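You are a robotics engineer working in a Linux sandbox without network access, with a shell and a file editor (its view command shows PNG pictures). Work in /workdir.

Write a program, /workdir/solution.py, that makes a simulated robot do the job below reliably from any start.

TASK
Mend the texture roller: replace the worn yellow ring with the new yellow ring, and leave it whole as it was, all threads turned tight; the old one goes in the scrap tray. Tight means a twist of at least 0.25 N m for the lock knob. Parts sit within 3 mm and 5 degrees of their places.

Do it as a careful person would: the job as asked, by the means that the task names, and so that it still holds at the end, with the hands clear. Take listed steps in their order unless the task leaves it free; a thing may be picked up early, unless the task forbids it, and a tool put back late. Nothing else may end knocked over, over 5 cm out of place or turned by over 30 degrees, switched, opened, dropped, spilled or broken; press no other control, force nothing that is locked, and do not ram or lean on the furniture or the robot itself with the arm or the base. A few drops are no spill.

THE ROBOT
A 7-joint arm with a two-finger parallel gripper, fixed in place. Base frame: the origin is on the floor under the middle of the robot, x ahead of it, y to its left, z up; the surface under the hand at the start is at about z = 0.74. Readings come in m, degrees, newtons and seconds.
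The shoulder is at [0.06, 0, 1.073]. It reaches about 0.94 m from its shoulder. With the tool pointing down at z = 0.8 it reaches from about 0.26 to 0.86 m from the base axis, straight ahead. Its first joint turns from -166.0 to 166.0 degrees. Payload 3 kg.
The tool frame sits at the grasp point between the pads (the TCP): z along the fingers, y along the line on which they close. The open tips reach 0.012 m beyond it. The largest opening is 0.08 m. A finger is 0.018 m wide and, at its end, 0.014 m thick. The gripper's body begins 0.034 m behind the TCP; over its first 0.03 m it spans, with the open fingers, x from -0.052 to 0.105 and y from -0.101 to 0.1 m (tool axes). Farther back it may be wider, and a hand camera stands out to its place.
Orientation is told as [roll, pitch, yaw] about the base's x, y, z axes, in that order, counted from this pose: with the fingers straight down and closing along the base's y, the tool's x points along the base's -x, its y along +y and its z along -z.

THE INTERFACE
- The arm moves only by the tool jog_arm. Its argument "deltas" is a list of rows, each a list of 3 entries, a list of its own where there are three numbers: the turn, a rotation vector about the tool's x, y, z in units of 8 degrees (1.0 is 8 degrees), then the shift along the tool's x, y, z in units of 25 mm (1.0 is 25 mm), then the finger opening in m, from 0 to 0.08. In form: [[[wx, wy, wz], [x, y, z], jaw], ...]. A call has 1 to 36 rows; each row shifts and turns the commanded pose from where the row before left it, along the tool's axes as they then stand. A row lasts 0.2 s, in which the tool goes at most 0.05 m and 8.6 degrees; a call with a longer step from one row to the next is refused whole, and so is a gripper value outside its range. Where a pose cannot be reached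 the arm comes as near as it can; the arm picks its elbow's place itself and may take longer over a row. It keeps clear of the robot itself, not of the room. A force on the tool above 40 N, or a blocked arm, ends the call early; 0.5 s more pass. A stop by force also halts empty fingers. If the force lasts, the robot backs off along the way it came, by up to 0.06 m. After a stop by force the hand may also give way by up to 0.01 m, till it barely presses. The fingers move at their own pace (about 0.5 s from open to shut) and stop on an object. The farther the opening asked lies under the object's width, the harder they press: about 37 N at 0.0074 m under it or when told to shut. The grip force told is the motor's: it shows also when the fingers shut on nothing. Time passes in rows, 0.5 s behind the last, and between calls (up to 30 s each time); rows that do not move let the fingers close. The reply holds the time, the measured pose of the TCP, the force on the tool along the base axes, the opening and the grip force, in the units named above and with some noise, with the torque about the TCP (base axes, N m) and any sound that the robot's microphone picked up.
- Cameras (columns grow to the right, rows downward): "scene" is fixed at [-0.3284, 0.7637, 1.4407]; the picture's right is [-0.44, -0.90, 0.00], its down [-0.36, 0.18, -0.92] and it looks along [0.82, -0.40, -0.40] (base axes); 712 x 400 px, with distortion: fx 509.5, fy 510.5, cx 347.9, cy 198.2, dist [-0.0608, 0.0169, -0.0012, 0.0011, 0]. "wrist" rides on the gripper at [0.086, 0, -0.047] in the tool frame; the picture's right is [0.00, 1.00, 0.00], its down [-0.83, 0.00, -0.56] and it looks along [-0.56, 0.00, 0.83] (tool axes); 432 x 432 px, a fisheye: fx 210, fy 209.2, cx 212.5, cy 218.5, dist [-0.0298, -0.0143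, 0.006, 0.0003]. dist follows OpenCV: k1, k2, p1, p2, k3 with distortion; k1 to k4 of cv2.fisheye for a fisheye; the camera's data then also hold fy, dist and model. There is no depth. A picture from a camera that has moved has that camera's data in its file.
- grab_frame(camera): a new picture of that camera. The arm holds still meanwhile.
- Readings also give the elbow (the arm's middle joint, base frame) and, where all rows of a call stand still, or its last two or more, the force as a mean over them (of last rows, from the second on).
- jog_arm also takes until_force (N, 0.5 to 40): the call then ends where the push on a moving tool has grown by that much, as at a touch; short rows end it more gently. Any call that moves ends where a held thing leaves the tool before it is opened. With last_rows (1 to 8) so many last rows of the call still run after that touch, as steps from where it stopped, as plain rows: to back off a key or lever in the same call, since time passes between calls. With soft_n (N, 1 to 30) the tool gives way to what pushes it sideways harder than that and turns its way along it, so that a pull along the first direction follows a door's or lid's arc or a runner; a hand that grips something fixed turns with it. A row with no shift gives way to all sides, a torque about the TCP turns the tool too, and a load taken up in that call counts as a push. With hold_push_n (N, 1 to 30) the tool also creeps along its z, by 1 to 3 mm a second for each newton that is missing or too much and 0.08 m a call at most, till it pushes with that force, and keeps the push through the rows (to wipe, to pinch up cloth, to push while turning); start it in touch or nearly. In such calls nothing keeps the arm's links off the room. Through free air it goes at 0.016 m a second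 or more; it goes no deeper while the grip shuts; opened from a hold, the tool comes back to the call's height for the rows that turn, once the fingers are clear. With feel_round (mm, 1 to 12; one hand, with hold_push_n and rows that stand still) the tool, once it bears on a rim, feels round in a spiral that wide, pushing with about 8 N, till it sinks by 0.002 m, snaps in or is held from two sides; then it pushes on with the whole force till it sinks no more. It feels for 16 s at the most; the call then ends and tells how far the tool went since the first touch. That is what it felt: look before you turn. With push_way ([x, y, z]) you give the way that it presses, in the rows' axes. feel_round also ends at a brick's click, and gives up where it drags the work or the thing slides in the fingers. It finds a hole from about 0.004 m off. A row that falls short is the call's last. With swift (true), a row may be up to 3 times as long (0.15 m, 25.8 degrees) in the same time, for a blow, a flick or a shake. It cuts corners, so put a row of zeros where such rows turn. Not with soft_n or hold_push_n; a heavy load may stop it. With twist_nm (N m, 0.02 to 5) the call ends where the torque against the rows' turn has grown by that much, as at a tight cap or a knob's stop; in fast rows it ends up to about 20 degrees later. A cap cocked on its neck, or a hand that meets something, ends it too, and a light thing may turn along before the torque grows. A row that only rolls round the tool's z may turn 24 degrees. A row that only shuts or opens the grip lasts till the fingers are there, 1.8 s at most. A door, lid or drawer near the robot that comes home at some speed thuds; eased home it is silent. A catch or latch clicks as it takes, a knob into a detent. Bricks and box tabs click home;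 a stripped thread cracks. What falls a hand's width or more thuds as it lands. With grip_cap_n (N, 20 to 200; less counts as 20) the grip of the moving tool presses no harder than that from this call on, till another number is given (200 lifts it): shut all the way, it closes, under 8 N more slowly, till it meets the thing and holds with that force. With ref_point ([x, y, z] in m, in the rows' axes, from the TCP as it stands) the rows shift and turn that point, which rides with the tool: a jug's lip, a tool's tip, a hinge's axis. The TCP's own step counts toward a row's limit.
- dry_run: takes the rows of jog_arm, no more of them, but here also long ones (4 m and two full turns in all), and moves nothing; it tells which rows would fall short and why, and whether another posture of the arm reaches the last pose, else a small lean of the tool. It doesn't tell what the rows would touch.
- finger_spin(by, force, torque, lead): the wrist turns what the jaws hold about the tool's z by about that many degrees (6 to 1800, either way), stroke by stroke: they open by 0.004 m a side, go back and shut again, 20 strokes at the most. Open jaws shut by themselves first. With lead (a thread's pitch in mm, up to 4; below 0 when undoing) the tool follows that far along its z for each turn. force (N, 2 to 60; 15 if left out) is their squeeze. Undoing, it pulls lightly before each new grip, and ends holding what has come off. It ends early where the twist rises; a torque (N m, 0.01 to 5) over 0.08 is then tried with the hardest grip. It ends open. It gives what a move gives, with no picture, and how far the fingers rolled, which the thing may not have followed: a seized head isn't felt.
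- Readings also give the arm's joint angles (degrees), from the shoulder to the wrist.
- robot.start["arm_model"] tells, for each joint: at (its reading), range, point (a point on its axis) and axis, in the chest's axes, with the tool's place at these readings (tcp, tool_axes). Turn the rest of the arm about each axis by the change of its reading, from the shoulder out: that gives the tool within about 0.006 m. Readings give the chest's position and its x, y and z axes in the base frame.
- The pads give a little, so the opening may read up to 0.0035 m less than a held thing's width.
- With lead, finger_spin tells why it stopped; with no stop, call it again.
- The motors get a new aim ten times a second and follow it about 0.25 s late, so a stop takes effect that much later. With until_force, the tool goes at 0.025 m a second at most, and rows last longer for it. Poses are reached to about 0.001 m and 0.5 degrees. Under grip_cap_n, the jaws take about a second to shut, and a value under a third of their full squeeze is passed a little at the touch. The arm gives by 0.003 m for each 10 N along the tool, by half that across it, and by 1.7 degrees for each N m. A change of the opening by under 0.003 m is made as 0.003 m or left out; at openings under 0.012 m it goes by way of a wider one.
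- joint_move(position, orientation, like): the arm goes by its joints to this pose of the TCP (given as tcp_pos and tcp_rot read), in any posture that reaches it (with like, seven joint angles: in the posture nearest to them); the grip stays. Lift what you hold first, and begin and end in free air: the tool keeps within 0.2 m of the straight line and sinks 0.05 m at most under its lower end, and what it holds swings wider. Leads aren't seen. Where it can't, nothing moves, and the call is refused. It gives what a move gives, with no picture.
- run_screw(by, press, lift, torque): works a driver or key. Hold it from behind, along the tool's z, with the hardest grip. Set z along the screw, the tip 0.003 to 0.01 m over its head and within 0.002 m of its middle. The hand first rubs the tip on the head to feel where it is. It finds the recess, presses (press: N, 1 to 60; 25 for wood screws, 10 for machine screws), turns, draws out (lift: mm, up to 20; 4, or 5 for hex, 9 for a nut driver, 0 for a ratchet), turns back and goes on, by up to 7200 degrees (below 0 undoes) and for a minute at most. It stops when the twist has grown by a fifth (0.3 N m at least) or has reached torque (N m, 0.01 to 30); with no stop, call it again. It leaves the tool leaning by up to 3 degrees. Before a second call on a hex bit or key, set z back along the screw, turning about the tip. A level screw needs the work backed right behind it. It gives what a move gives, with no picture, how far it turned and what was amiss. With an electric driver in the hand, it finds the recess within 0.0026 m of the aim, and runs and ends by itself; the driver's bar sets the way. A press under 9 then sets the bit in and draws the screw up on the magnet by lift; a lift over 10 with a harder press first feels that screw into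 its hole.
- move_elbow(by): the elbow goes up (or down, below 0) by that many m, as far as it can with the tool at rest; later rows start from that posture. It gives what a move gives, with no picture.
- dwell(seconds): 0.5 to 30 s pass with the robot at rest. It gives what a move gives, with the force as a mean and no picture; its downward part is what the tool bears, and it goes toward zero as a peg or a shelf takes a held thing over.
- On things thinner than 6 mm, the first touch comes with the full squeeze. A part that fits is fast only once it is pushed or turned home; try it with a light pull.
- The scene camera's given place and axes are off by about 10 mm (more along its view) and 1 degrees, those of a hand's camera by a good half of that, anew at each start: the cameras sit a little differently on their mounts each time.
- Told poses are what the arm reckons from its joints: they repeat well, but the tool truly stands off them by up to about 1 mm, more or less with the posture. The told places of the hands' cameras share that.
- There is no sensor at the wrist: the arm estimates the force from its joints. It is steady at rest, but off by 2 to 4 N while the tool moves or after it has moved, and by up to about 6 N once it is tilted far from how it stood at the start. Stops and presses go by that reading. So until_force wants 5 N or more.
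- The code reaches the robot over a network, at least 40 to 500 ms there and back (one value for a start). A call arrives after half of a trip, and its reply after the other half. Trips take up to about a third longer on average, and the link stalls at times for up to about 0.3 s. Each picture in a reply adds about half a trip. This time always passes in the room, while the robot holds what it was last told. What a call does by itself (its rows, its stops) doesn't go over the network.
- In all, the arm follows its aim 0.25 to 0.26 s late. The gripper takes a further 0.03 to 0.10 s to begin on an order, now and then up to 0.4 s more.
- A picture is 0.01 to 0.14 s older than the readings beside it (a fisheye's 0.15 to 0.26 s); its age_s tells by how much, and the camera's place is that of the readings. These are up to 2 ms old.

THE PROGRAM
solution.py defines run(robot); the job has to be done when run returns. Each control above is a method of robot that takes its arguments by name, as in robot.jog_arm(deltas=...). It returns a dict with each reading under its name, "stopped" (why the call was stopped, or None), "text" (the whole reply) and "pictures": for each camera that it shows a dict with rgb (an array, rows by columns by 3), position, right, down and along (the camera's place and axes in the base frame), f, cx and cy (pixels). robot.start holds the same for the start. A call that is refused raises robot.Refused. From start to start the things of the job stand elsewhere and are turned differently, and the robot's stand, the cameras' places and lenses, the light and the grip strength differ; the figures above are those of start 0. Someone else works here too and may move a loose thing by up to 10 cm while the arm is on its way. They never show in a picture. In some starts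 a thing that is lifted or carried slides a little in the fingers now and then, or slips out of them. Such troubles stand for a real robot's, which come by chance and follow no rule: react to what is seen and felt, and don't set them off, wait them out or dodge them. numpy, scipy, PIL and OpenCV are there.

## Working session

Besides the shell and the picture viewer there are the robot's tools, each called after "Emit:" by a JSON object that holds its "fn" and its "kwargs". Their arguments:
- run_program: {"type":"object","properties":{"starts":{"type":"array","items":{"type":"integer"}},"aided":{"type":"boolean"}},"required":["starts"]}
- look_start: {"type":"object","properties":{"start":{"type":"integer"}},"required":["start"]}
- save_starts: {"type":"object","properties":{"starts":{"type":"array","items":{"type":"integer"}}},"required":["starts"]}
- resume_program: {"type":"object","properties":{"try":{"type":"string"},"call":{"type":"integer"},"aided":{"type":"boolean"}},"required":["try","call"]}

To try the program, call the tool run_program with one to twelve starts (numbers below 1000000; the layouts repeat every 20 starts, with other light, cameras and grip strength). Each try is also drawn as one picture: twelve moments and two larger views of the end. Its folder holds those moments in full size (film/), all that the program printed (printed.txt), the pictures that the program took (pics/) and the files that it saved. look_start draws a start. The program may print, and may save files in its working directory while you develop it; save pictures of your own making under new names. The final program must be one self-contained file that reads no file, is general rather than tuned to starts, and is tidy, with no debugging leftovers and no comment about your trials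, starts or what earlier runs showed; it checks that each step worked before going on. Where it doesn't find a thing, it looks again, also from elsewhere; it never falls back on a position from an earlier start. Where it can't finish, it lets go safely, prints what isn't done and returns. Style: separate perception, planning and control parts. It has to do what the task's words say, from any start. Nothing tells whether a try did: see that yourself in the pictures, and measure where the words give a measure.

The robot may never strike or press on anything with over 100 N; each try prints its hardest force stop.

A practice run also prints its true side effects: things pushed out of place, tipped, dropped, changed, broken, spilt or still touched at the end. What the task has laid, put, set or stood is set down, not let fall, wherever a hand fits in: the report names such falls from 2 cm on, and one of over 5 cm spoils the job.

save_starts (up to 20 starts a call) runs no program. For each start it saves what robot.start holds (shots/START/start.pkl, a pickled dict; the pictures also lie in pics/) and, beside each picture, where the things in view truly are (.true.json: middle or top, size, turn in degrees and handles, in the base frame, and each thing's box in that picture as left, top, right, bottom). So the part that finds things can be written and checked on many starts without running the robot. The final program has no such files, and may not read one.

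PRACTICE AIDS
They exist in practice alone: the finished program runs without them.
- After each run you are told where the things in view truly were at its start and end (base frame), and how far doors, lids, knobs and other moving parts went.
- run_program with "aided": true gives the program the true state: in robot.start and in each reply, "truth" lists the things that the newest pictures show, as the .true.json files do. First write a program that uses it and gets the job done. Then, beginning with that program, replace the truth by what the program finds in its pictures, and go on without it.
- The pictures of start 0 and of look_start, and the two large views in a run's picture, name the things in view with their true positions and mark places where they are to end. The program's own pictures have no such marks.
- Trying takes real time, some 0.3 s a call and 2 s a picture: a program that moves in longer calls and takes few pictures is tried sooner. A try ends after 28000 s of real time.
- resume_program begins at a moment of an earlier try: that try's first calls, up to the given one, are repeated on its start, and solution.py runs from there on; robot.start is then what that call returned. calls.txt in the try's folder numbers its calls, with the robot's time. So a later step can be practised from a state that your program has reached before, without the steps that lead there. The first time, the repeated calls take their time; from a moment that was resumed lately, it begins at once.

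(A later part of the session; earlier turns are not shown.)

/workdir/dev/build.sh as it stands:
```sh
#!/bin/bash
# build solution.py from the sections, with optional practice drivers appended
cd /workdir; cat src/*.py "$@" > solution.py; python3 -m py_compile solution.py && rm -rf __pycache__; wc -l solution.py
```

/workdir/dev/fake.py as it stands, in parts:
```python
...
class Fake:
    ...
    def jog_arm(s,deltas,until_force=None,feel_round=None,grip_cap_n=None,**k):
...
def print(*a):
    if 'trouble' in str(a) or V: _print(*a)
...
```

```bash
cd /workdir; for r in 028_start233 028_start330 028_start315 028_start319; do echo == $r; grep -B2 -A3 "soft_n" runs/$r/log.txt | grep -v "^--\|plan\|fit_disc" | sed "s/{'hold_push_n': 8, 'soft_n': 6}/ROLL/; s/mean force: \[[^]]*\]//; s/jog_ar //; s/, /,/g" | cut -c1-215 | head -22; done
```

```text
== 028_start233
260 1  t778 [0.3015,0.6543,0.9162] [0.2,-0.1,135.1] F [-0.8,-1.6,-0.7] w 0.0394   
261 15 {'until_force': 6} t780 [0.3002,0.655,0.9075] [0.2,0.2,135.2] F [-1.8,0.8,0.2] w 0.0394 stopped in row 10: the force on the tool changed by as much as was asked; the commanded pose now lies on the row's line,
262 30 ROLL t787 [0.3153,0.6743,0.9061] [-0.1,1.3,-127.3] F [10.6,28.9,3.4] w 0.0224   
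263 30 ROLL t788 [0.3211,0.675,0.9036] [0.2,0.4,-135.8] F [4.0,1.4,-1.6] w 0.0 stopped in row 3: the held thing left the tool; the commanded pose is now the measured one  
##   the lock knob has slipped out of the fingers
## look for the lock knob
325 17 {'until_force': 6} t989 [0.3007,0.6532,0.9107] [-0.1,-0.1,120.1] F [1.8,-0.2,1.3] w 0.0394 stopped in row 11: the force on the tool changed by as much as was asked; the commanded pose now lies on the row's li
326 4 {'hold_push_n': 8,'feel_round': 5} t994 [0.3001,0.6547,0.9077] [-0.1,0.2,120.0] F [0.9,0.6,0.5] w 0.0394 stopped in row 4: it sank and bears again,or is held from two sides; the commanded pose is now the measu
327 30 ROLL t1000 [0.2998,0.6548,0.9068] [-0.1,0.4,-128.5] F [-0.4,1.2,6.3] w 0.0388  stops so far: 1,the hardest at 40 N 
328 30 ROLL t1007 [0.3,0.6554,0.9057] [0.1,-0.3,-10.4] F [0.1,0.5,8.8] w 0.0388  stops so far: 1,the hardest at 40 N 
329 1  t1008 [0.3001,0.6553,0.9056] [0.0,-0.3,-10.4] F [-1.6,-1.1,1.1] w 0.0537  |stops so far: 1,the hardest at 40 N 
## turn the lock knob tight
== 028_start330
343 17 {'until_force': 6} t1144 [0.2984,0.704,0.9099] [-0.1,0.0,164.8] F [-0.9,-0.8,0.6] w 0.0394 stopped in row 12: the force on the tool changed by as much as was asked; the commanded pose now lies on the row's li
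344 4 {'hold_push_n': 8,'feel_round': 5} t1162 [0.2982,0.7058,0.9069] [0.1,-0.1,165.1] F [-2.2,-5.0,4.8] w 0.0394  |the tool went since the first touch: [0.0,0.0001,-0.0003] 
345 30 ROLL t1169 [0.2961,0.7004,0.9057] [1.3,-0.5,-127.5] F [-4.1,-12.6,8.9] w 0.0394   
346 30 ROLL t1176 [0.3054,0.7037,0.9041] [-0.9,-0.5,-15.0] F [1.7,-10.4,8.7] w 0.0393   
347 1  t1177 [0.3055,0.7037,0.9041] [-0.8,-0.4,-14.9] F [-1.6,-0.9,1.1] w 0.0543   
## turn the lock knob tight
== 028_start315
269 4  t848 [0.3244,-0.7461,0.9181] [-0.1,-0.3,-164.4] F [-0.1,-1.0,0.2] w 0.0384   
270 16 {'until_force': 6} t851 [0.3242,-0.7453,0.9086] [-0.2,-0.4,-164.5] F [0.4,-1.9,0.1] w 0.0384 stopped in row 11: the force on the tool changed by as much as was asked; the commanded pose now lies on the row's 
271 30 ROLL t858 [0.2988,-0.7618,0.9038] [-0.3,0.7,37.2] F [-4.1,-0.8,-0.1] w 0.0 stopped in row 27: the force on the tool passed its limit at 43 N (the readings are from after the stop); the commanded pose is now t
##   the lock knob has slipped out of the fingers
## look for the lock knob
== 028_start319
238 17 {'until_force': 6} t772 [0.7097,0.2861,0.9108] [0.1,0.2,60.2] F [-0.3,-1.4,1.0] w 0.0391 stopped in row 12: the force on the tool changed by as much as was asked; the commanded pose now lies on the row's line
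239 4 {'hold_push_n': 8,'feel_round': 5} t778 [0.7113,0.2865,0.9076] [0.3,0.4,59.7] F [0.7,0.1,1.4] w 0.0389 stopped in row 4: it sank and bears again,or is held from two sides; the commanded pose is now the measure
240 30 ROLL t785 [0.6819,0.2865,0.9036] [0.2,-0.6,-170.7] F [-3.5,-3.6,1.9] w 0.0 stopped in row 30: the held thing left the tool; the commanded pose is now the measured one  
##   the lock knob has slipped out of the fingers
## look for the lock knob
346 17 {'until_force': 6} t1195 [0.7097,0.2865,0.9112] [0.2,0.0,74.9] F [0.3,-1.3,0.5] w 0.0392 stopped in row 11: the force on the tool changed by as much as was asked; the commanded pose now lies on the row's line
347 4 {'hold_push_n': 8,'feel_round': 5} t1199 [0.711,0.2868,0.9084] [0.1,0.3,75.5] F [1.4,-0.6,-0.9] w 0.0391 stopped in row 4: it sank and bears again,or is held from two sides; the commanded pose is now the measu
348 30 ROLL t1205 [0.6836,0.2954,0.9042] [0.9,0.4,172.4] F [-3.6,-1.2,-1.2] w 0.0 stopped in row 27: the held thing left the tool; the commanded pose is now the measured one stops so far: 7,the hardest at 49 N 
##   the lock knob has slipped out of the fingers
## look for the lock knob
407 1  t1424 [0.7099,0.2856,0.918] [0.1,0.0,74.6] F [1.6,0.2,0.5] w 0.0396  stops so far: 9,the hardest at 49 N 
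408 17 {'until_force': 6} t1427 [0.7112,0.2864,0.9085] [0.0,-0.1,74.6] F [5.0,2.1,-1.7] w 0.0396 stopped in row 12: the force on the tool changed by as much as was asked; the commanded pose now lies on the row's lin
409 30 ROLL t1434 [0.695,0.2834,0.9063] [1.1,0.0,-172.0] F [-16.3,-9.7,7.0] w 0.0356  stops so far: 9,the hardest at 49 N 
410 30 ROLL t1437 [0.6876,0.3019,0.9023] [0.5,0.5,136.8] F [-0.3,0.2,-0.3] w 0.0 stopped in row 8: the held thing left the tool; the commanded pose is now the measured one stops so far: 9,the hardest at 49 N 
##   the lock knob has slipped out of the fingers
## look for the lock knob
446 4  t1566 [0.7108,0.2854,0.918] [-0.1,0.2,-14.9] F [-0.7,-0.5,-0.6] w 0.0396  stops so far: 9,the hardest at 49 N 
447 16 {'until_force': 6} t1568 [0.7121,0.286,0.9084] [-0.2,0.3,-14.9] F [1.3,-1.7,0.2] w 0.0396 stopped in row 11: the force on the tool changed by as much as was asked; the commanded pose now lies on the row's lin
448 30 ROLL t1575 [0.7094,0.2859,0.9066] [-0.2,-0.2,-177.6] F [-5.9,-0.9,9.1] w 0.0391  stops so far: 9,the hardest at 49 N 
449 30 ROLL t1582 [0.7121,0.285,0.9063] [-0.1,0.0,-55.3] F [-0.1,-1.9,9.8] w 0.0389  stops so far: 9,the hardest at 49 N 
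450 1  t1584 [0.7121,0.285,0.9062] [-0.1,0.1,-55.3] F [-0.2,-0.3,0.6] w 0.0538  |stops so far: 9,the hardest at 49 N 
## turn the lock knob tight
```

```bash
cd /workdir && grep -c . runs/028_start274/log.txt; for r in 028_start274 028_start221 028_start374; do grep -B1 "soft_n" runs/$r/log.txt | sed "s/{'hold_push_n': 8, 'soft_n': 6}/ROLL/; s/jog_ar //; s/, /,/g" | cut -c1-110; done; cat > dev/drv_probe.py <<'EOF'

def run(robot):
    def show(tag):
        r=robot.grab_frame(camera='wrist'); cv2.imwrite(f'{tag}.png',r['pictures']['wrist']['rgb'][...,::-1])
        print(tag,[(t['centre'],t.get('tilt'),t.get('yaw')) for t in r['truth'] if t['name']=='lock knob'])
    def say(r): print(r['t'],r['tcp_pos'],r['tcp_rot'],r['joint angles'][2::4],r['width'],r['ft_force'],r['ft_torque'],r['stopped'],[l for l in r['text'].split('\n') if 'heard' in l])
    say(robot.start|{'text':'','stopped':None}); show('a')
    for k,a in enumerate((-33,-33,-33,-33,85,85,85)):
        r=robot.jog_arm(deltas=[[[0,0,a/8/8],[0,0,0],0.0]]*8,hold_push_n=8); say(r); show(f'c{k}')
EOF
dev/build.sh dev/drv_probe.py
```

```text
538
256 17 {'until_force': 6} t746 [0.2484,0.656,0.9081] [0.0,0.0,150.1] F [-1.4,2.1,-1.1] w 0.0387 stopped in row
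257 30 ROLL t753 [0.2497,0.6547,0.9066] [-0.1,-0.3,-112.6] F [-0.1,-4.3,8.5] w 0.039   
258 30 ROLL t759 [0.2502,0.6553,0.9055] [-0.1,0.0,2.3] F [1.6,-0.9,8.3] w 0.039   
296 16 {'until_force': 6} t862 [0.2994,0.7553,0.9078] [0.1,0.0,164.2] F [0.0,-1.8,-1.9] w 0.0393 stopped in ro
297 30 ROLL t869 [0.2996,0.7551,0.9059] [-0.1,-0.6,-119.9] F [0.3,-3.3,8.1] w 0.0393   
298 30 ROLL t876 [0.3,0.7551,0.9053] [-0.1,0.4,-11.9] F [-0.7,-5.1,9.6] w 0.0393   
251 4 {'hold_push_n': 8,'feel_round': 5} t775 [0.2497,0.6544,0.9075] [0.0,-0.1,135.0] F [0.8,0.9,0.0] w 0.0384
252 30 ROLL t782 [0.2491,0.6555,0.9058] [-0.1,0.3,-116.5] F [0.4,-0.8,6.9] w 0.0395   
253 30 ROLL t788 [0.2486,0.6555,0.9051] [0.0,-0.1,-0.2] F [-1.0,-2.8,9.4] w 0.0395   
1996 solution.py
```

Emit:
{"fn": "resume_program", "kwargs": {"try": "028_start319", "call": 239, "aided": true}}

```text
start 319: the program ran to its end; ended at 796 s after 15 calls; force stops 2, the hardest at 44 N; side effects: roll knob is still touched; picture: runs/029_start319/film.png
truly, at the start (base frame, m): red ring middle [0.711, 0.286, 0.776], turned -45.0 degrees; white spacer middle [0.711, 0.286, 0.79], turned -45.0 degrees; new yellow ring middle [0.722, 0.063, 0.75], turned 8.0 degrees; white spacer middle [0.711, 0.286, 0.819], turned -45.0 degrees; green ring middle [0.711, 0.286, 0.834], turned -45.0 degrees; white spacer middle [0.711, 0.286, 0.848], turned -45.0 degrees; red ring middle [0.711, 0.286, 0.863], turned -45.0 degrees; end flange middle [0.711, 0.286, 0.878], turned -45.0 degrees; lock knob middle [0.711, 0.286, 0.893], turned -45.0 degrees; worn yellow ring middle [0.711, 0.286, 0.805], turned -45.0 degrees; scrap tray top [0.541, 0.498, 0.744], turned -45.0 degrees
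truly, at the end (base frame, m): red ring middle [0.711, 0.286, 0.776], turned -45.0 degrees; white spacer middle [0.711, 0.286, 0.79], turned -45.0 degrees; new yellow ring middle [0.71, 0.287, 0.805], turned 23.0 degrees; white spacer middle [0.711, 0.287, 0.819], turned -45.0 degrees; green ring middle [0.711, 0.287, 0.834], turned 30.0 degrees; white spacer middle [0.711, 0.287, 0.848], turned -105.0 degrees; red ring middle [0.71, 0.286, 0.863], turned 0.0 degrees; end flange middle [0.711, 0.285, 0.878], turned 0.0 degrees; lock knob middle [0.711, 0.285, 0.903], turned 95.0 degrees; worn yellow ring middle [0.538, 0.498, 0.754], turned -150.0 degrees; scrap tray top [0.541, 0.498, 0.744], turned -45.0 degrees; scrap tray middle [0.541, 0.498, 0.757], turned -45.0 degrees; leaflet middle [0.953, 0.585, 0.873], turned -62.0 degrees
777.8 [0.7114, 0.2866, 0.9075] [0.3, 0.4, 59.7] [13.2, -30.5] 0.0389 [0.7, 0.1, 1.4] [0.04, -0.1, 0.06] None []
a [([0.711, 0.286, 0.902], 0, -12.0)]
780.5 [0.711, 0.2886, 0.9069] [0.6, 0.2, 92.5] [18.9, -60.7] 0.0391 [-4.3, 0.6, 6.6] [0.04, -0.15, -0.13] None []
c0 [([0.711, 0.286, 0.902], 0, -8.0)]
783.2 [0.7037, 0.2968, 0.907] [0.5, -0.4, 124.6] [24.7, -89.7] 0.0383 [-23.6, 8.8, 8.1] [0.2, -0.16, -0.79] None []
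c1 [([0.711, 0.286, 0.902], 0, -8.0)]
785.1 [0.6979, 0.2984, 0.9066] [0.9, -0.5, 136.6] [26.9, -100.3] 0.0346 [-3.4, -2.0, 2.8] [0.18, -0.15, -0.08] stopped in row 4: the force on the tool passed its limit at 44 N (the readings are from after the stop); the commanded pose is now the measured one []
c2 [([0.711, 0.286, 0.902], 0, -11.0)]
786.9 [0.6888, 0.3044, 0.9062] [0.9, -0.4, 145.3] [28.5, -107.4] 0.0 [-1.0, 1.7, -0.4] [0.13, -0.02, -0.15] stopped in row 4: the force on the tool passed its limit at 42 N (the readings are from after the stop); the commanded pose is now the measured one []
c3 [([0.711, 0.286, 0.902], 0, -76.0)]
789.7 [0.6844, 0.3125, 0.9018] [0.3, 1.1, 60.7] [13.5, -28.1] 0.0 [-14.1, 14.5, 11.5] [-0.24, -0.28, -0.05] None []
c4 [([0.711, 0.286, 0.902], 0, -24.0)]
792.5 [0.6879, 0.3038, 0.9003] [-0.9, 0.8, -24.6] [-1.6, 49.7] 0.0 [-5.1, 1.9, 4.2] [-0.05, -0.18, -0.05] None []
c5 [([0.711, 0.286, 0.902], 0, 56.0)]
795.1 [0.6852, 0.3172, 0.8979] [-0.2, -1.0, -108.2] [-34.8, 120.2] 0.0 [-9.4, 23.2, 11.1] [-0.55, -0.41, 0.23] None []
c6 [([0.711, 0.285, 0.903], 6, 95.0)]
```

```bash
cd /workdir && wc -l src/*.py && cat src/h_job.py
```

```text
  190 src/a_head.py
  163 src/b_view.py
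  108 src/c_calib.py
  423 src/d_find.py
  285 src/e_plan.py
  158 src/f_choose.py
  148 src/g_arm.py
  512 src/h_job.py
 1987 total


LOOK = 0.06                     # the hand takes its last look from this far over its goal
STRAIGHT_DOWN = 35.0            # leant this far, the hand camera looks straight down
WRIST_STROKE = -160.0, 95.0     # the last joint's angles at the ends of a long turn

# The round of looks over the roller: turn from its bearing, lean, way back and height.
SURVEY = ((-180, 0, 0.12, 0.36), (-270, 0, 0, 0.23), (-180, 0, 0, 0.23), (-90, 0, 0, 0.23),
          (0, 0, 0, 0.23), (-20, 46, 0, 0.21), (-10, 35, 0.05, 0.36))


def need(thing, missing):
    if thing is None:
        raise Trouble(missing)
    return thing


class Skills:
    """Getting about, looking, taking and setting down."""

    def __init__(self, robot):
        self.arm = Arm(robot)
        self.planner = Planner(self.arm.kinematics)
        self.bench = self.tactics = self.hold = self.goal = None

    # ---- getting about ------------------------------------------------------------------

    def rise(self):
        """Lift the hand straight up; fingers that are shut on nothing open first."""
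        arm = self.arm
        if self.hold is None and arm.jaw < 0.02:
            arm.set_jaw(0.065)
        if arm.p[2] < HOVER - 0.005:
            arm.slide(at_height(arm.aim[0], HOVER))

    def travel(self, goal, *places):
        """Bring the hand to the hover pose over a goal, and on by way of some places."""
        arm, self.goal = self.arm, goal
        self.rise()
        if self.hold is None:
            arm.jaw = goal.opening
        if not self.planner.leads_to(arm.joints, [(goal.hover, goal.axes)], goal, 0.3):
            here, there = need(self.planner.swing(arm.joints, goal), 'there is no free way')
            arm.go(arm.kinematics.pose(here))
            arm.swing_to(there)
        arm.go(*((p, goal.axes) for p in (goal.hover, *places)))

    def loosen(self):
        """Return how high the TCP has to rise before the held part can go sideways.

        A part on the spindle is first drawn up gently, till it is nearly off.
        """
        arm = self.arm
        lowest = self.hold.resting(TABLE * UP, arm.axes)[2]
        if apart(arm.p, self.bench.axis) > 0.03:
            return lowest + LOOK
        nearly = at_height(arm.aim[0], lowest + STUD_TOP - 0.005)
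        if arm.p[2] < nearly[2] and all(arm.feel(nearly, 0.005, 15) for _ in range(4)):
            raise Trouble(f'the {self.hold.part.name} does not come off the spindle')
        return lowest + STUD_TOP + 0.02

    def bring(self, spots, short, height):
        """Carry the held part, as low as can be, to a little short of one of some places.

        Returns that place and the goal at which the part rests on it.
        """
        arm, tried = self.arm, []
        start = at_height(arm.aim[0], max(self.loosen(), arm.p[2]))
        for spot in islice(spots, 6):
            goals = self.tactics.carry(arm.joints, self.hold, spot)
            for back, goal in product([short, short / 3] if short else [0], goals):
                end, self.goal = goal.p - back * level(goal.choice[0]) + height * UP, goal
                route = self.planner.low_route(arm.joints, start, end, goal, self.hold.balls)
                if route is not None:
                    arm.go(*route)
                    return spot, goal
                tried.append((spot, goal, end))
        spot, goal, end = need(first(tried), f'there is no place for the {self.hold.part.name}')
        self.travel(goal)
        rest = [(p, goal.axes) for p in (at_height(end, goal.hover[2]), end)]
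        if self.planner.is_free(arm.kinematics.follow(arm.joints, *rest), goal.obstacles, 0.06):
            arm.go(*rest)
        return spot, goal

    def check_way_down(self, p, goal, but=None):
        way = self.arm.kinematics.follow(self.arm.joints, (p, goal.axes))
        if not self.planner.is_free(way, self.bench.obstacles(but), goal.opening):
            raise Trouble('the way down is not free')

    # ---- looking ------------------------------------------------------------------------

    def look_from(self, p, heading, lean, obstacles):
        """A picture with the TCP at a place, the hand turned as nearly as it can to a heading."""
        goals = self.planner.reach(
            self.arm.joints, combine(heading + HEADINGS, [lean]),
            lambda rows: np.tile(p, (len(rows), 1)),
            lambda rows: 0.03 * np.abs(rows[:, 0] - heading), obstacles, 0.08)
        self.travel(need(first(goals), 'a place to look from is out of reach'))
        return self.arm.picture()

    def looks_down(self, places, height):
        """Pictures from a height over some places, or from as near as is free and within reach."""
        arm, shoulder = self.arm, self.arm.kinematics.shoulder
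        for place in places:
            out = (place - shoulder) * [1, 1, 0]
            eye = at_height(shoulder + unit(out) * np.clip(np.linalg.norm(out), 0.4, 0.85),
                            TABLE + height)
            goal = first(self.planner.reach(
                arm.joints, combine(hand_heading(arm.axes) + HEADINGS, [STRAIGHT_DOWN], [0, 0.12]),
                lambda rows: eye + rows[:, 2:] * UP - hand_axes(*rows.T[:2]) @ arm.camera_on_tool[0],
                lambda rows: 8 * rows[:, 2], self.bench.obstacles(), 0.08))
            if goal is not None:
                self.travel(goal, goal.p)
                yield arm.picture()

    def glimpses(self):
        """The start's pictures, then new ones from round the robot."""
        for camera in ('wrist', 'scene'):
            yield self.arm.view_of(self.arm.robot.start, camera)
        for bearing in (0, 55, 110, -55, -110):
            yield self.look_from(0.42 * level(bearing) + (TABLE + 0.42) * UP, bearing - 180, 0, [])
            yield self.arm.picture('scene')

    def survey(self):
        """Find the roller, look at it from all round, and learn the camera and the bench."""
        arm, missing = self.arm, 'the roller is not found'
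        arm.camera_error = np.zeros(6)
        for posture in self.planner.clear_of_mast(arm.joints):
            arm.swing_to(posture)
        sightings = (find_roller(view, np.zeros(3), 1.0, 0.005) for view in self.glimpses())
        roller = need(next((place for place in sightings if place is not None), None), missing)
        views = []
        for turn, lean, back, height in SURVEY:
            bearing = heading_of(roller - arm.kinematics.shoulder)
            views.append(self.look_from(roller - back * level(bearing) + height * UP, bearing + turn,
                                        lean, [Post(roller, 0.04, TABLE + SEATS[-1] + 0.005)]))
            if len(views) == 1:
                roller = need(find_roller(views[0], roller, 0.2, 0.002), missing)
        arm.camera_error, spots = calibrate(views)
        for view in views:
            view.mask_hand()
        self.bench = Bench(views, spots, need(find_roller(views[0], roller, 0.05, 0.001), missing))
        self.tactics = Tactics(self.planner, self.bench)

    def round_roller(self, *offsets):
        """Places at given distances from the roller and turns from its bearing."""
        bearing = heading_of(self.bench.axis - self.arm.kinematics.shoulder)
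        return [self.bench.axis + far * level(bearing + turn) for far, turn in offsets]

    def scan(self, place):
        """Pictures from over a place, then from all over the table."""
        return self.looks_down([place] + self.round_roller(
            (0.2, 180), (0.2, -70), (0.2, 70), (0.5, 100), (0.5, -100)), 0.37)

    def search(self, part):
        """Find a part whose place is not known, however it lies."""
        bench, tried = self.bench, []
        for view in self.scan(part.trace):
            bench.refresh(view)
            for guess in (pose for anyhow in (False, True)
                          for pose in bench.spot_part(view, part, view.origin, 0.35, anyhow)[:3]):
                if len(tried) > 8 or any(apart(guess.centre, place) < 0.015 for place in tried):
                    continue
                tried.append(guess.centre)
                away = heading_of(guess.centre - bench.axis)
                sides = guess.centre + 0.06 * level(away + np.array([-100, 0, 100]))
                views = list(self.looks_down(sides, max(guess.centre[2] - TABLE + 0.16, 0.19)))
                if len(views) > 1 and bench.pin_down(views, part, guess):
                    return
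        raise Trouble(f'the {part.name} is not found')

    def search_tray(self):
        for view in self.scan(self.arm.p):
            self.bench.tray = find_tray([view], view.origin, 0.4)
            if self.bench.tray is not None:
                return
        raise Trouble('the scrap tray is not found')

    def look_at_hold(self):
        """Take a picture and measure how the held part sits in the fingers."""
        view, hold = self.arm.picture(), self.hold
        kind, expected = hold.part.kind, hold.pose(*view.tool)
        pose, support = max((fit_disc([view], kind, Pose(expected.centre - down * UP, expected.axis),
                                      0.002, 0.003) for down in (0, 0.008)), key=lambda fit: fit[1])
        tilted, better = fit_disc([view], kind, pose, 0.002, 0.002, 0.12)
        if better > support + 0.05:
            pose, support = tilted, better
        if support > SURE:
            pose.centre = blend(expected.centre, pose.centre, view.origin)
            self.hold = Hold.of(hold.part, pose, *view.tool)
        return view

    # ---- taking and setting down --------------------------------------------------------

    def close_on(self, part, pose):
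        """Shut the fingers; return whether they hold the part across its middle."""
        arm = self.arm
        arm.set_jaw(0.0, grip_cap_n=40)
        hold = Hold.of(part, pose, arm.p, arm.axes)
        if -0.005 < arm.width - hold.width < 0.002:
            arm.held_width, self.hold = hold.width, hold
            self.bench.take_away(part)
        return self.hold is not None

    def lose(self, part):
        """Note that a part has to be looked for."""
        self.bench.take_away(part)
        self.bench.loose.append(part)
        part.trace = self.arm.p

    def grasp(self, part, pose, p, goal):
        """Come down round a part and close the fingers on it."""
        arm = self.arm
        if arm.feel(p, 0.004):
            if arm.p[2] > p[2] + 0.004:
                self.lose(part)
                raise Trouble(f'the hand met something over the {part.name}')
            p = at_height(p, arm.p[2] + 0.0015)
        for lift in (0, 0.002):
            arm.settle(p + lift * UP, goal.axes)
            if self.close_on(part, pose):
                return
            arm.set_jaw(goal.opening)
        self.lose(part)
        raise Trouble(f'the fingers did not close on the {part.name}')

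    def take(self, part, goal):
        """Grip a loose part; return False if it turns out to lie otherwise than thought."""
        bench, expected = self.bench, part.pose
        self.travel(goal, goal.p + LOOK * UP)
        view = self.arm.picture()
        if not (bench.confirm(view, part) or bench.find_flat(view, part, expected.centre, 0.15)):
            self.lose(part)
            raise Trouble(f'the {part.name} is not where it was')
        bench.refresh(view, part)
        if apart(part.pose.centre, expected.centre) > 0.012 or part.pose.axis @ expected.axis < 0.98:
            return False
        p = goal.p + part.pose.centre - expected.centre
        self.check_way_down(p, goal, part)
        self.grasp(part, part.pose, p, goal)
        return True

    def let_go(self):
        kind, self.hold = self.hold.part.kind, None
        self.arm.set_jaw(opening_for(kind))

    def set_down(self, spot, goal):
        """Lower the held part until it rests on a place, and let go."""
        arm, part = self.arm, self.hold.part
        p = self.hold.resting(spot, goal.axes)
        if apart(arm.p, p) > 0.004:
            arm.slide(at_height(p, arm.aim[0][2]))
        self.check_way_down(at_height(p, max(p[2], goal.p[2])), goal)
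        rests = arm.feel(p + 0.004 * UP, 0.005) or arm.feel(p - 0.01 * UP, 0.001)
        if not rests or arm.p[2] > p[2] + 0.007:
            raise Trouble(f'the {part.name} did not come to rest at the expected height')
        pose = self.hold.pose(arm.p, arm.axes)
        self.let_go()
        self.lose(part)
        if pose.tilt < 20 or abs(pose.tilt - 90) < 15:
            axis = UP if pose.tilt < 20 else level(heading_of(pose.axis))
            part.pose = Pose(spot + part.kind.clearance(axis) * UP, axis)

    def lean_for(self, part):
        """The lean with which a part is brought to its place."""
        return 0.0 if part.kind in (KNOB, WORN) else LEAN

    def lay(self):
        """Lay the held part on a free spot of the table."""
        bench, part = self.bench, self.hold.part
        spots = self.tactics.spots(self.arm.joints, part, self.lean_for(part))
        spot, goal = self.bring(spots, 0, LOOK)
        bench.reserve(spot)
        bench.refresh(self.look_at_hold())
        if any(thing.distance(spot) < part.kind.radius + 0.02 for thing in bench.obstacles()):
            raise Trouble(f'the spot for the {part.name} is taken')
        self.set_down(spot, goal)

    def shift(self, part):
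        """Take a loose part in any way and lay it where it is easy to take."""
        goal = need(self.tactics.any_grip(self.arm.joints, part), f'the {part.name} is out of reach')
        if self.take(part, goal):
            self.lay()

    def fetch(self, part):
        """Take a loose part as its place needs it, or else lay it where that can be done.

        Returns whether the part is now in the hand.
        """
        goal = self.tactics.grip(self.arm.joints, part, part.pose, self.lean_for(part))
        if goal is not None and goal.cost > 2:
            other = self.tactics.any_grip(self.arm.joints, part)
            if other is not None and other.cost < goal.cost - 1.5:
                goal = None
        if goal is not None:
            return self.take(part, goal)
        self.shift(part)
        return False


class Job(Skills):
    """Takes, over and over, the step that the state of the bench calls for."""

    def __init__(self, robot):
        super().__init__(robot)
        self.scrapped = self.tight = self.inspected = False

    def take_off(self):
        """Take the top part off the spindle and lay it on the table."""
        arm, bench, part = self.arm, self.bench, self.bench.stack[-1]
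        pose = bench.seat(part.kind, len(bench.stack) - 1)
        goal = need(self.tactics.grip(arm.joints, part, pose, LEAN),
                    f'the {part.name} is out of reach')
        self.travel(goal)
        view = arm.picture()
        bench.refresh(view)
        shift = find_stud(view, bench.axis) - bench.axis
        self.check_way_down(goal.p + shift, goal, part)
        arm.slide(at_height(goal.p + shift, max(goal.p[2] + 0.01, TABLE + STUD_TOP + 0.005)))
        self.grasp(part, Pose(pose.centre + shift, UP), goal.p + shift, goal)
        self.lay()

    def spin_knob(self, height, turns, torque):
        """Centre the fingers round the knob and spin it; return why that stopped early, or ''."""
        arm, bench, knob = self.arm, self.bench, self.bench.wanted[-1]
        p = bench.axis + (SEATS[-2] + height) * UP
        if apart(arm.p, p) > 0.006 or arm.axes[2, 2] > -0.99:
            goal = self.tactics.grip(arm.joints, knob, bench.seat(KNOB, len(BUILD) - 1), 0.0)
            self.travel(need(goal, 'the lock knob is out of reach'))
        upright = hand_axes(hand_heading(arm.axes), 0.0)
        if arm.jog([(p, upright)], 0.004, until_force=8):
            raise Trouble('the hand met something at the lock knob')
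        arm.settle(p, upright)
        stopped = arm.spin(turns, torque)
        if arm.width < 1.5 * KNOB.radius:
            self.lose(knob)
            raise Trouble('the lock knob is not on its stud')
        return stopped

    def unscrew(self):
        """Spin the knob off its stud and lay it on the table."""
        arm, knob, self.tight = self.arm, self.bench.wanted[-1], False
        if not any('come off' in self.spin_knob(min(0.015 + 0.003 * count, 0.022), -2.5, 1.0)
                   for count in range(6)):
            raise Trouble('the lock knob does not come off')
        if not self.close_on(knob, Pose(arm.p + 0.005 * arm.axes[:, 2], UP)):
            self.lose(knob)
            raise Trouble('the lock knob is not in the fingers')
        self.lay()

    def scrap(self):
        """Set the worn ring down in the tray."""
        arm, bench, part = self.arm, self.bench, self.bench.worn
        if bench.tray.holds(part.pose) and self.tactics.any_grip(arm.joints, part) is None:
            self.scrapped = True
        elif self.fetch(part):
            for _ in range(3):
                tray = bench.tray
                _, goal = self.bring([tray.centre + TRAY_FLOOR * UP], 0.06, 0.085)
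                found = find_tray([self.look_at_hold()], tray.centre, 0.13)
                if found is None:
                    self.lay()
                    bench.tray = None
                    return
                bench.tray = found
                if apart(found.centre, tray.centre) < 0.012:
                    self.set_down(found.centre + TRAY_FLOOR * UP, goal)
                    self.scrapped = True
                    return

    def line_up(self, height):
        """Hold the part just over the stud; return the TCP's place with the part at a height."""
        arm, bench = self.arm, self.bench
        _, goal = self.bring([bench.axis + height * UP], 0.08, STUD_TOP + 0.025 - height)
        view = self.look_at_hold()
        if self.hold.pose(*view.tool).tilt > 5:
            raise Trouble(f'the {self.hold.part.name} sits askew in the fingers')
        p = self.hold.resting(find_stud(view, bench.axis) + height * UP, goal.axes)
        over = p + (STUD_TOP + 0.007 - height) * UP
        arm.slide(at_height(over, max(over[2] + 0.008, arm.aim[0][2])), over)
        arm.settle(over, goal.axes)
        return p

    def put_on(self):
        """Thread the next part on the spindle, down to its seat."""
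        arm, bench, index = self.arm, self.bench, len(self.bench.stack)
        part = bench.wanted[index]
        if not self.fetch(part):
            return
        p = self.line_up(SEATS[index])
        touched = arm.feel(at_height(arm.aim[0], p[2] - 0.01), 0.002)
        for above, width in ((0.004, 4), (0.007, 5), (0.007, 7)):
            if arm.p[2] > p[2] + above:
                arm.feel_round(width)
        if not touched or abs(arm.p[2] - p[2]) > 0.007:
            raise Trouble(f'the {part.name} did not go down to its seat')
        self.let_go()
        bench.stack.append(part)

    def start_knob(self):
        """Set the knob on the stud, and press it there while its thread catches."""
        arm, knob = self.arm, self.bench.wanted[-1]
        if not self.fetch(knob):
            return
        p = self.line_up(STUD_TOP)
        touched = arm.feel(at_height(arm.aim[0], p[2] - 0.009), 0.001)
        sank = touched and arm.p[2] > p[2] - 0.002 and arm.feel_round(5)
        if not -0.007 < arm.p[2] - p[2] < (0.001 if sank else -0.002):
            raise Trouble('the lock knob did not meet its thread')
        for wrist in WRIST_STROKE:
            arm.roll_pressed(wrist)
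        self.let_go()
        self.bench.stack.append(knob)

    def tighten(self):
        """Spin the knob down, and try once more that it is tight."""
        for _ in range(4):
            if self.spin_knob(0.019, 2.5, 2 * TIGHT_NM):
                break
        self.tight = any('torque asked for' in self.spin_knob(0.017, 0.25, margin * TIGHT_NM)
                         for margin in (2, 1.6))
        if not self.tight:
            self.unscrew()
            raise Trouble('the lock knob did not get tight')

    def inspect(self):
        """Look at the finished roller and into the tray."""
        bench = self.bench
        views = list(self.looks_down(self.round_roller((0.17, 145), (0.17, 215)), 0.33))
        if not any(roller_match(view, bench.axis[None, None]) > 0.3 for view in views):
            raise Trouble('the rings do not show in their order')
        if not bench.knob_is_home(views):
            self.unscrew()
            raise Trouble('the lock knob was not all the way down')
        for view in self.looks_down([bench.tray.centre], 0.3):
            bench.tray = find_tray([view], bench.tray.centre, 0.13)
            self.scrapped = (bench.tray is not None
                             and bench.find_flat(view, bench.worn, bench.tray.centre, 0.05))
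        if not self.scrapped:
            self.lose(bench.worn)
            raise Trouble('the worn yellow ring is not seen in the scrap tray')
        self.inspected = True

    def next_step(self):
        """A word on the step that comes next, and the step; None when the job is done."""
        bench = self.bench
        if bench is None:
            return 'look at the bench', self.survey
        if self.hold is not None:
            return f'lay the {self.hold.part.name} down', self.lay
        if bench.tray is None:
            return 'look for the scrap tray', self.search_tray
        for part in bench.loose:
            if part.pose is None:
                return f'look for the {part.name}', partial(self.search, part)
        for part in bench.loose:
            if not bench.lies_well(part) and not (part is bench.worn and self.scrapped):
                return f'lay the {part.name} straight', partial(self.shift, part)
        if bench.stack != bench.wanted[:len(bench.stack)]:
            top = bench.stack[-1]
            return f'take off the {top.name}', self.unscrew if top.kind == KNOB else self.take_off
        if not self.scrapped:
            return 'put the worn yellow ring in the scrap tray', self.scrap
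        if bench.stack != bench.wanted:
            part = bench.wanted[len(bench.stack)]
            return f'put on the {part.name}', self.start_knob if part.kind == KNOB else self.put_on
        if not self.tight:
            return 'turn the lock knob tight', self.tighten
        if not self.inspected:
            return 'look the work over', self.inspect
        return None

    def work(self):
        """Take the steps, each a few times at most; return the one that is left, or None."""
        failures = Counter()
        for _ in range(150):
            word, step = self.next_step() or (None, None)
            if word is None or failures[word] > 4:
                break
            print(word)
            self.goal = None
            try:
                step()
            except Dropped:
                print(f'  the {self.hold.part.name} has slipped out of the fingers')
                self.lose(self.hold.part)
                self.hold = None
            except Trouble as trouble:
                print(f'  trouble: {trouble}')
                failures[word] += 1
                if self.goal is not None:
                    self.planner.shunned.append(self.goal.joints)
        return word

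    def leave(self):
        """Set down what is still held, and lift the hand clear."""
        arm = self.arm
        if self.hold is not None:
            with suppress(Trouble):
                arm.feel(at_height(arm.aim[0], TABLE), 0.004)
            with suppress(Trouble):
                self.let_go()
        with suppress(Trouble):
            self.rise()
            arm.slide(arm.aim[0] + 0.05 * UP)


def run(robot):
    job = Job(robot)
    left = job.work()
    job.leave()
    print('done' if left is None else f'not done: {left}, and the steps after that')
```

```bash
cd /workdir && cat src/g_arm.py
```

```text
# ======================================================================================
# Control
# ======================================================================================

class Dropped(Trouble):
    """The held part has left the fingers."""


class Barred(Trouble):
    """The robot has refused a call."""


class Arm:
    """The robot's controls in terms of poses in the base frame."""

    def __init__(self, robot):
        self.robot, self.reading = robot, robot.start
        self.kinematics = Kinematics(robot.start)
        self.aim = self.p, self.axes    # the pose that the motors are told to hold
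        self.jaw = min(self.width, 0.08)
        self.held_width = 0.0
        self.camera_error = np.zeros(6)
        origin, axes = View(robot.start['pictures']['wrist']).told
        self.camera_on_tool = self.axes.T @ (origin - self.p), self.axes.T @ axes

    @property
    def p(self):
        return np.array(self.reading['tcp_pos'], float)

    @property
    def axes(self):
        return axes_from_reading(self.reading['tcp_rot'])

    @property
    def joints(self):
        return np.radians(self.reading['joint angles'])

    @property
    def width(self):
        return self.reading['width']

    def call(self, control, **arguments):
        """Use a control; return why it stopped early, if it did."""
        try:
            self.reading = getattr(self.robot, control)(**arguments)
        except self.robot.Refused as refusal:
            self.aim = self.p, self.axes
            raise Barred(f'{control} was refused: {refusal}') from None
        stopped = self.reading['stopped']
        if stopped or np.linalg.norm(self.p - self.aim[0]) > 0.004:
            self.aim = self.p, self.axes
        if self.held_width and (self.width < self.held_width / 2
                                or 'left the tool' in (stopped or '')):
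            self.held_width = 0.0
            raise Dropped('the part has left the fingers')
        return stopped

    def jog(self, poses, step=0.03, **options):
        """Go through some poses in straight ways; return why that stopped early, if it did."""
        way = straight_ways([self.aim, *poses], step, 7)
        for begin in range(0, len(way), 36):
            rows = []
            for pose in way[begin:begin + 36]:
                before, frame = self.aim
                rows.append([(np.degrees(turn_between(frame, pose[1])) @ frame / 8).tolist(),
                             ((pose[0] - before) @ frame / 0.025).tolist(), self.jaw])
                self.aim = pose
            stopped = self.call('jog_arm', deltas=rows, **options)
            if stopped:
                return stopped
        return None

    def go(self, *poses):
        """Go through free air by way of some poses."""
        if self.jog(poses) or np.linalg.norm(self.p - poses[-1][0]) > 0.005:
            raise Trouble('the hand did not get to its place')

    def slide(self, *places):
        """Go through free air by way of some places, without turning."""
        self.go(*((p, self.aim[1]) for p in places))

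    def feel(self, p, step, force=6):
        """Go toward a place until the hand touches something; return whether it did."""
        return self.jog([(p, self.aim[1])], step, until_force=force) is not None

    def settle(self, p, axes):
        """Nudge the hand until it reads as being at a pose close by."""
        for gain in (1, 0.5, 0.5):
            shift, turn = p - self.p, turn_between(self.axes, axes)
            if np.linalg.norm(shift) < 0.0008 and angle_of(turn) < 0.6:
                return
            self.jog([(self.aim[0] + gain * shift,
                       Rotation.from_rotvec(gain * turn).as_matrix() @ self.aim[1])])

    def swing_to(self, joints, halvings=3):
        """Go by the joints to a posture with the fingers down; by halves if that is refused."""
        p, axes = self.kinematics.pose(joints)
        try:
            stopped = self.call('joint_move', position=p.tolist(), like=np.degrees(joints).tolist(),
                                orientation=reading_from_axes(axes).tolist())
        except Barred:
            if not halvings:
                raise
            for posture in (self.kinematics.upright((self.joints + joints) / 2), joints):
                self.swing_to(posture, halvings - 1)
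            return
        self.aim = self.p, self.axes
        if stopped or np.linalg.norm(self.p - p) > 0.005:
            raise Trouble('the arm did not get to its posture')

    def feel_round(self, width_mm):
        """Press the held part down and feel round for the way in; return whether it was found."""
        stopped = self.call('jog_arm', deltas=[[[0, 0, 0], [0, 0, 0], self.jaw]] * 4, hold_push_n=8,
                            feel_round=width_mm, push_way=(-UP @ self.axes).tolist())
        self.aim = self.p, self.axes
        return 'sank' in (stopped or '')

    def roll_pressed(self, wrist):
        """Press the held part down and roll it until the last joint stands at an angle."""
        row = [[0, 0, (wrist - np.degrees(self.joints[6])) / 8 / 30], [0, 0, 0], self.jaw]
        self.call('jog_arm', deltas=[row] * 30, hold_push_n=8, soft_n=6)
        self.aim = self.p, self.axes

    def spin(self, turns, torque):
        """Screw what is between the fingers down or up; return why that stopped early, or ''."""
        self.held_width = 0.0
        stopped = self.call('finger_spin', by=360 * turns, lead=float(np.sign(turns)) * PITCH_MM,
                            force=25, torque=torque)
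        self.aim, self.jaw = (self.p, self.axes), min(self.width, 0.08)
        return stopped or ''

    def set_jaw(self, opening, **options):
        self.jaw, self.held_width = opening, 0.0
        self.call('jog_arm', deltas=[[[0, 0, 0], [0, 0, 0], opening]], **options)

    def picture(self, camera='wrist'):
        self.call('dwell', seconds=0.5)
        return self.view_of(self.robot.grab_frame(camera=camera), camera)

    def view_of(self, reply, camera):
        if camera != 'wrist':
            return View(reply['pictures'][camera])
        view = View(reply['pictures'][camera], self.camera_on_tool, self.width)
        view.correct(self.camera_error)
        view.mask_hand()
        return view
```

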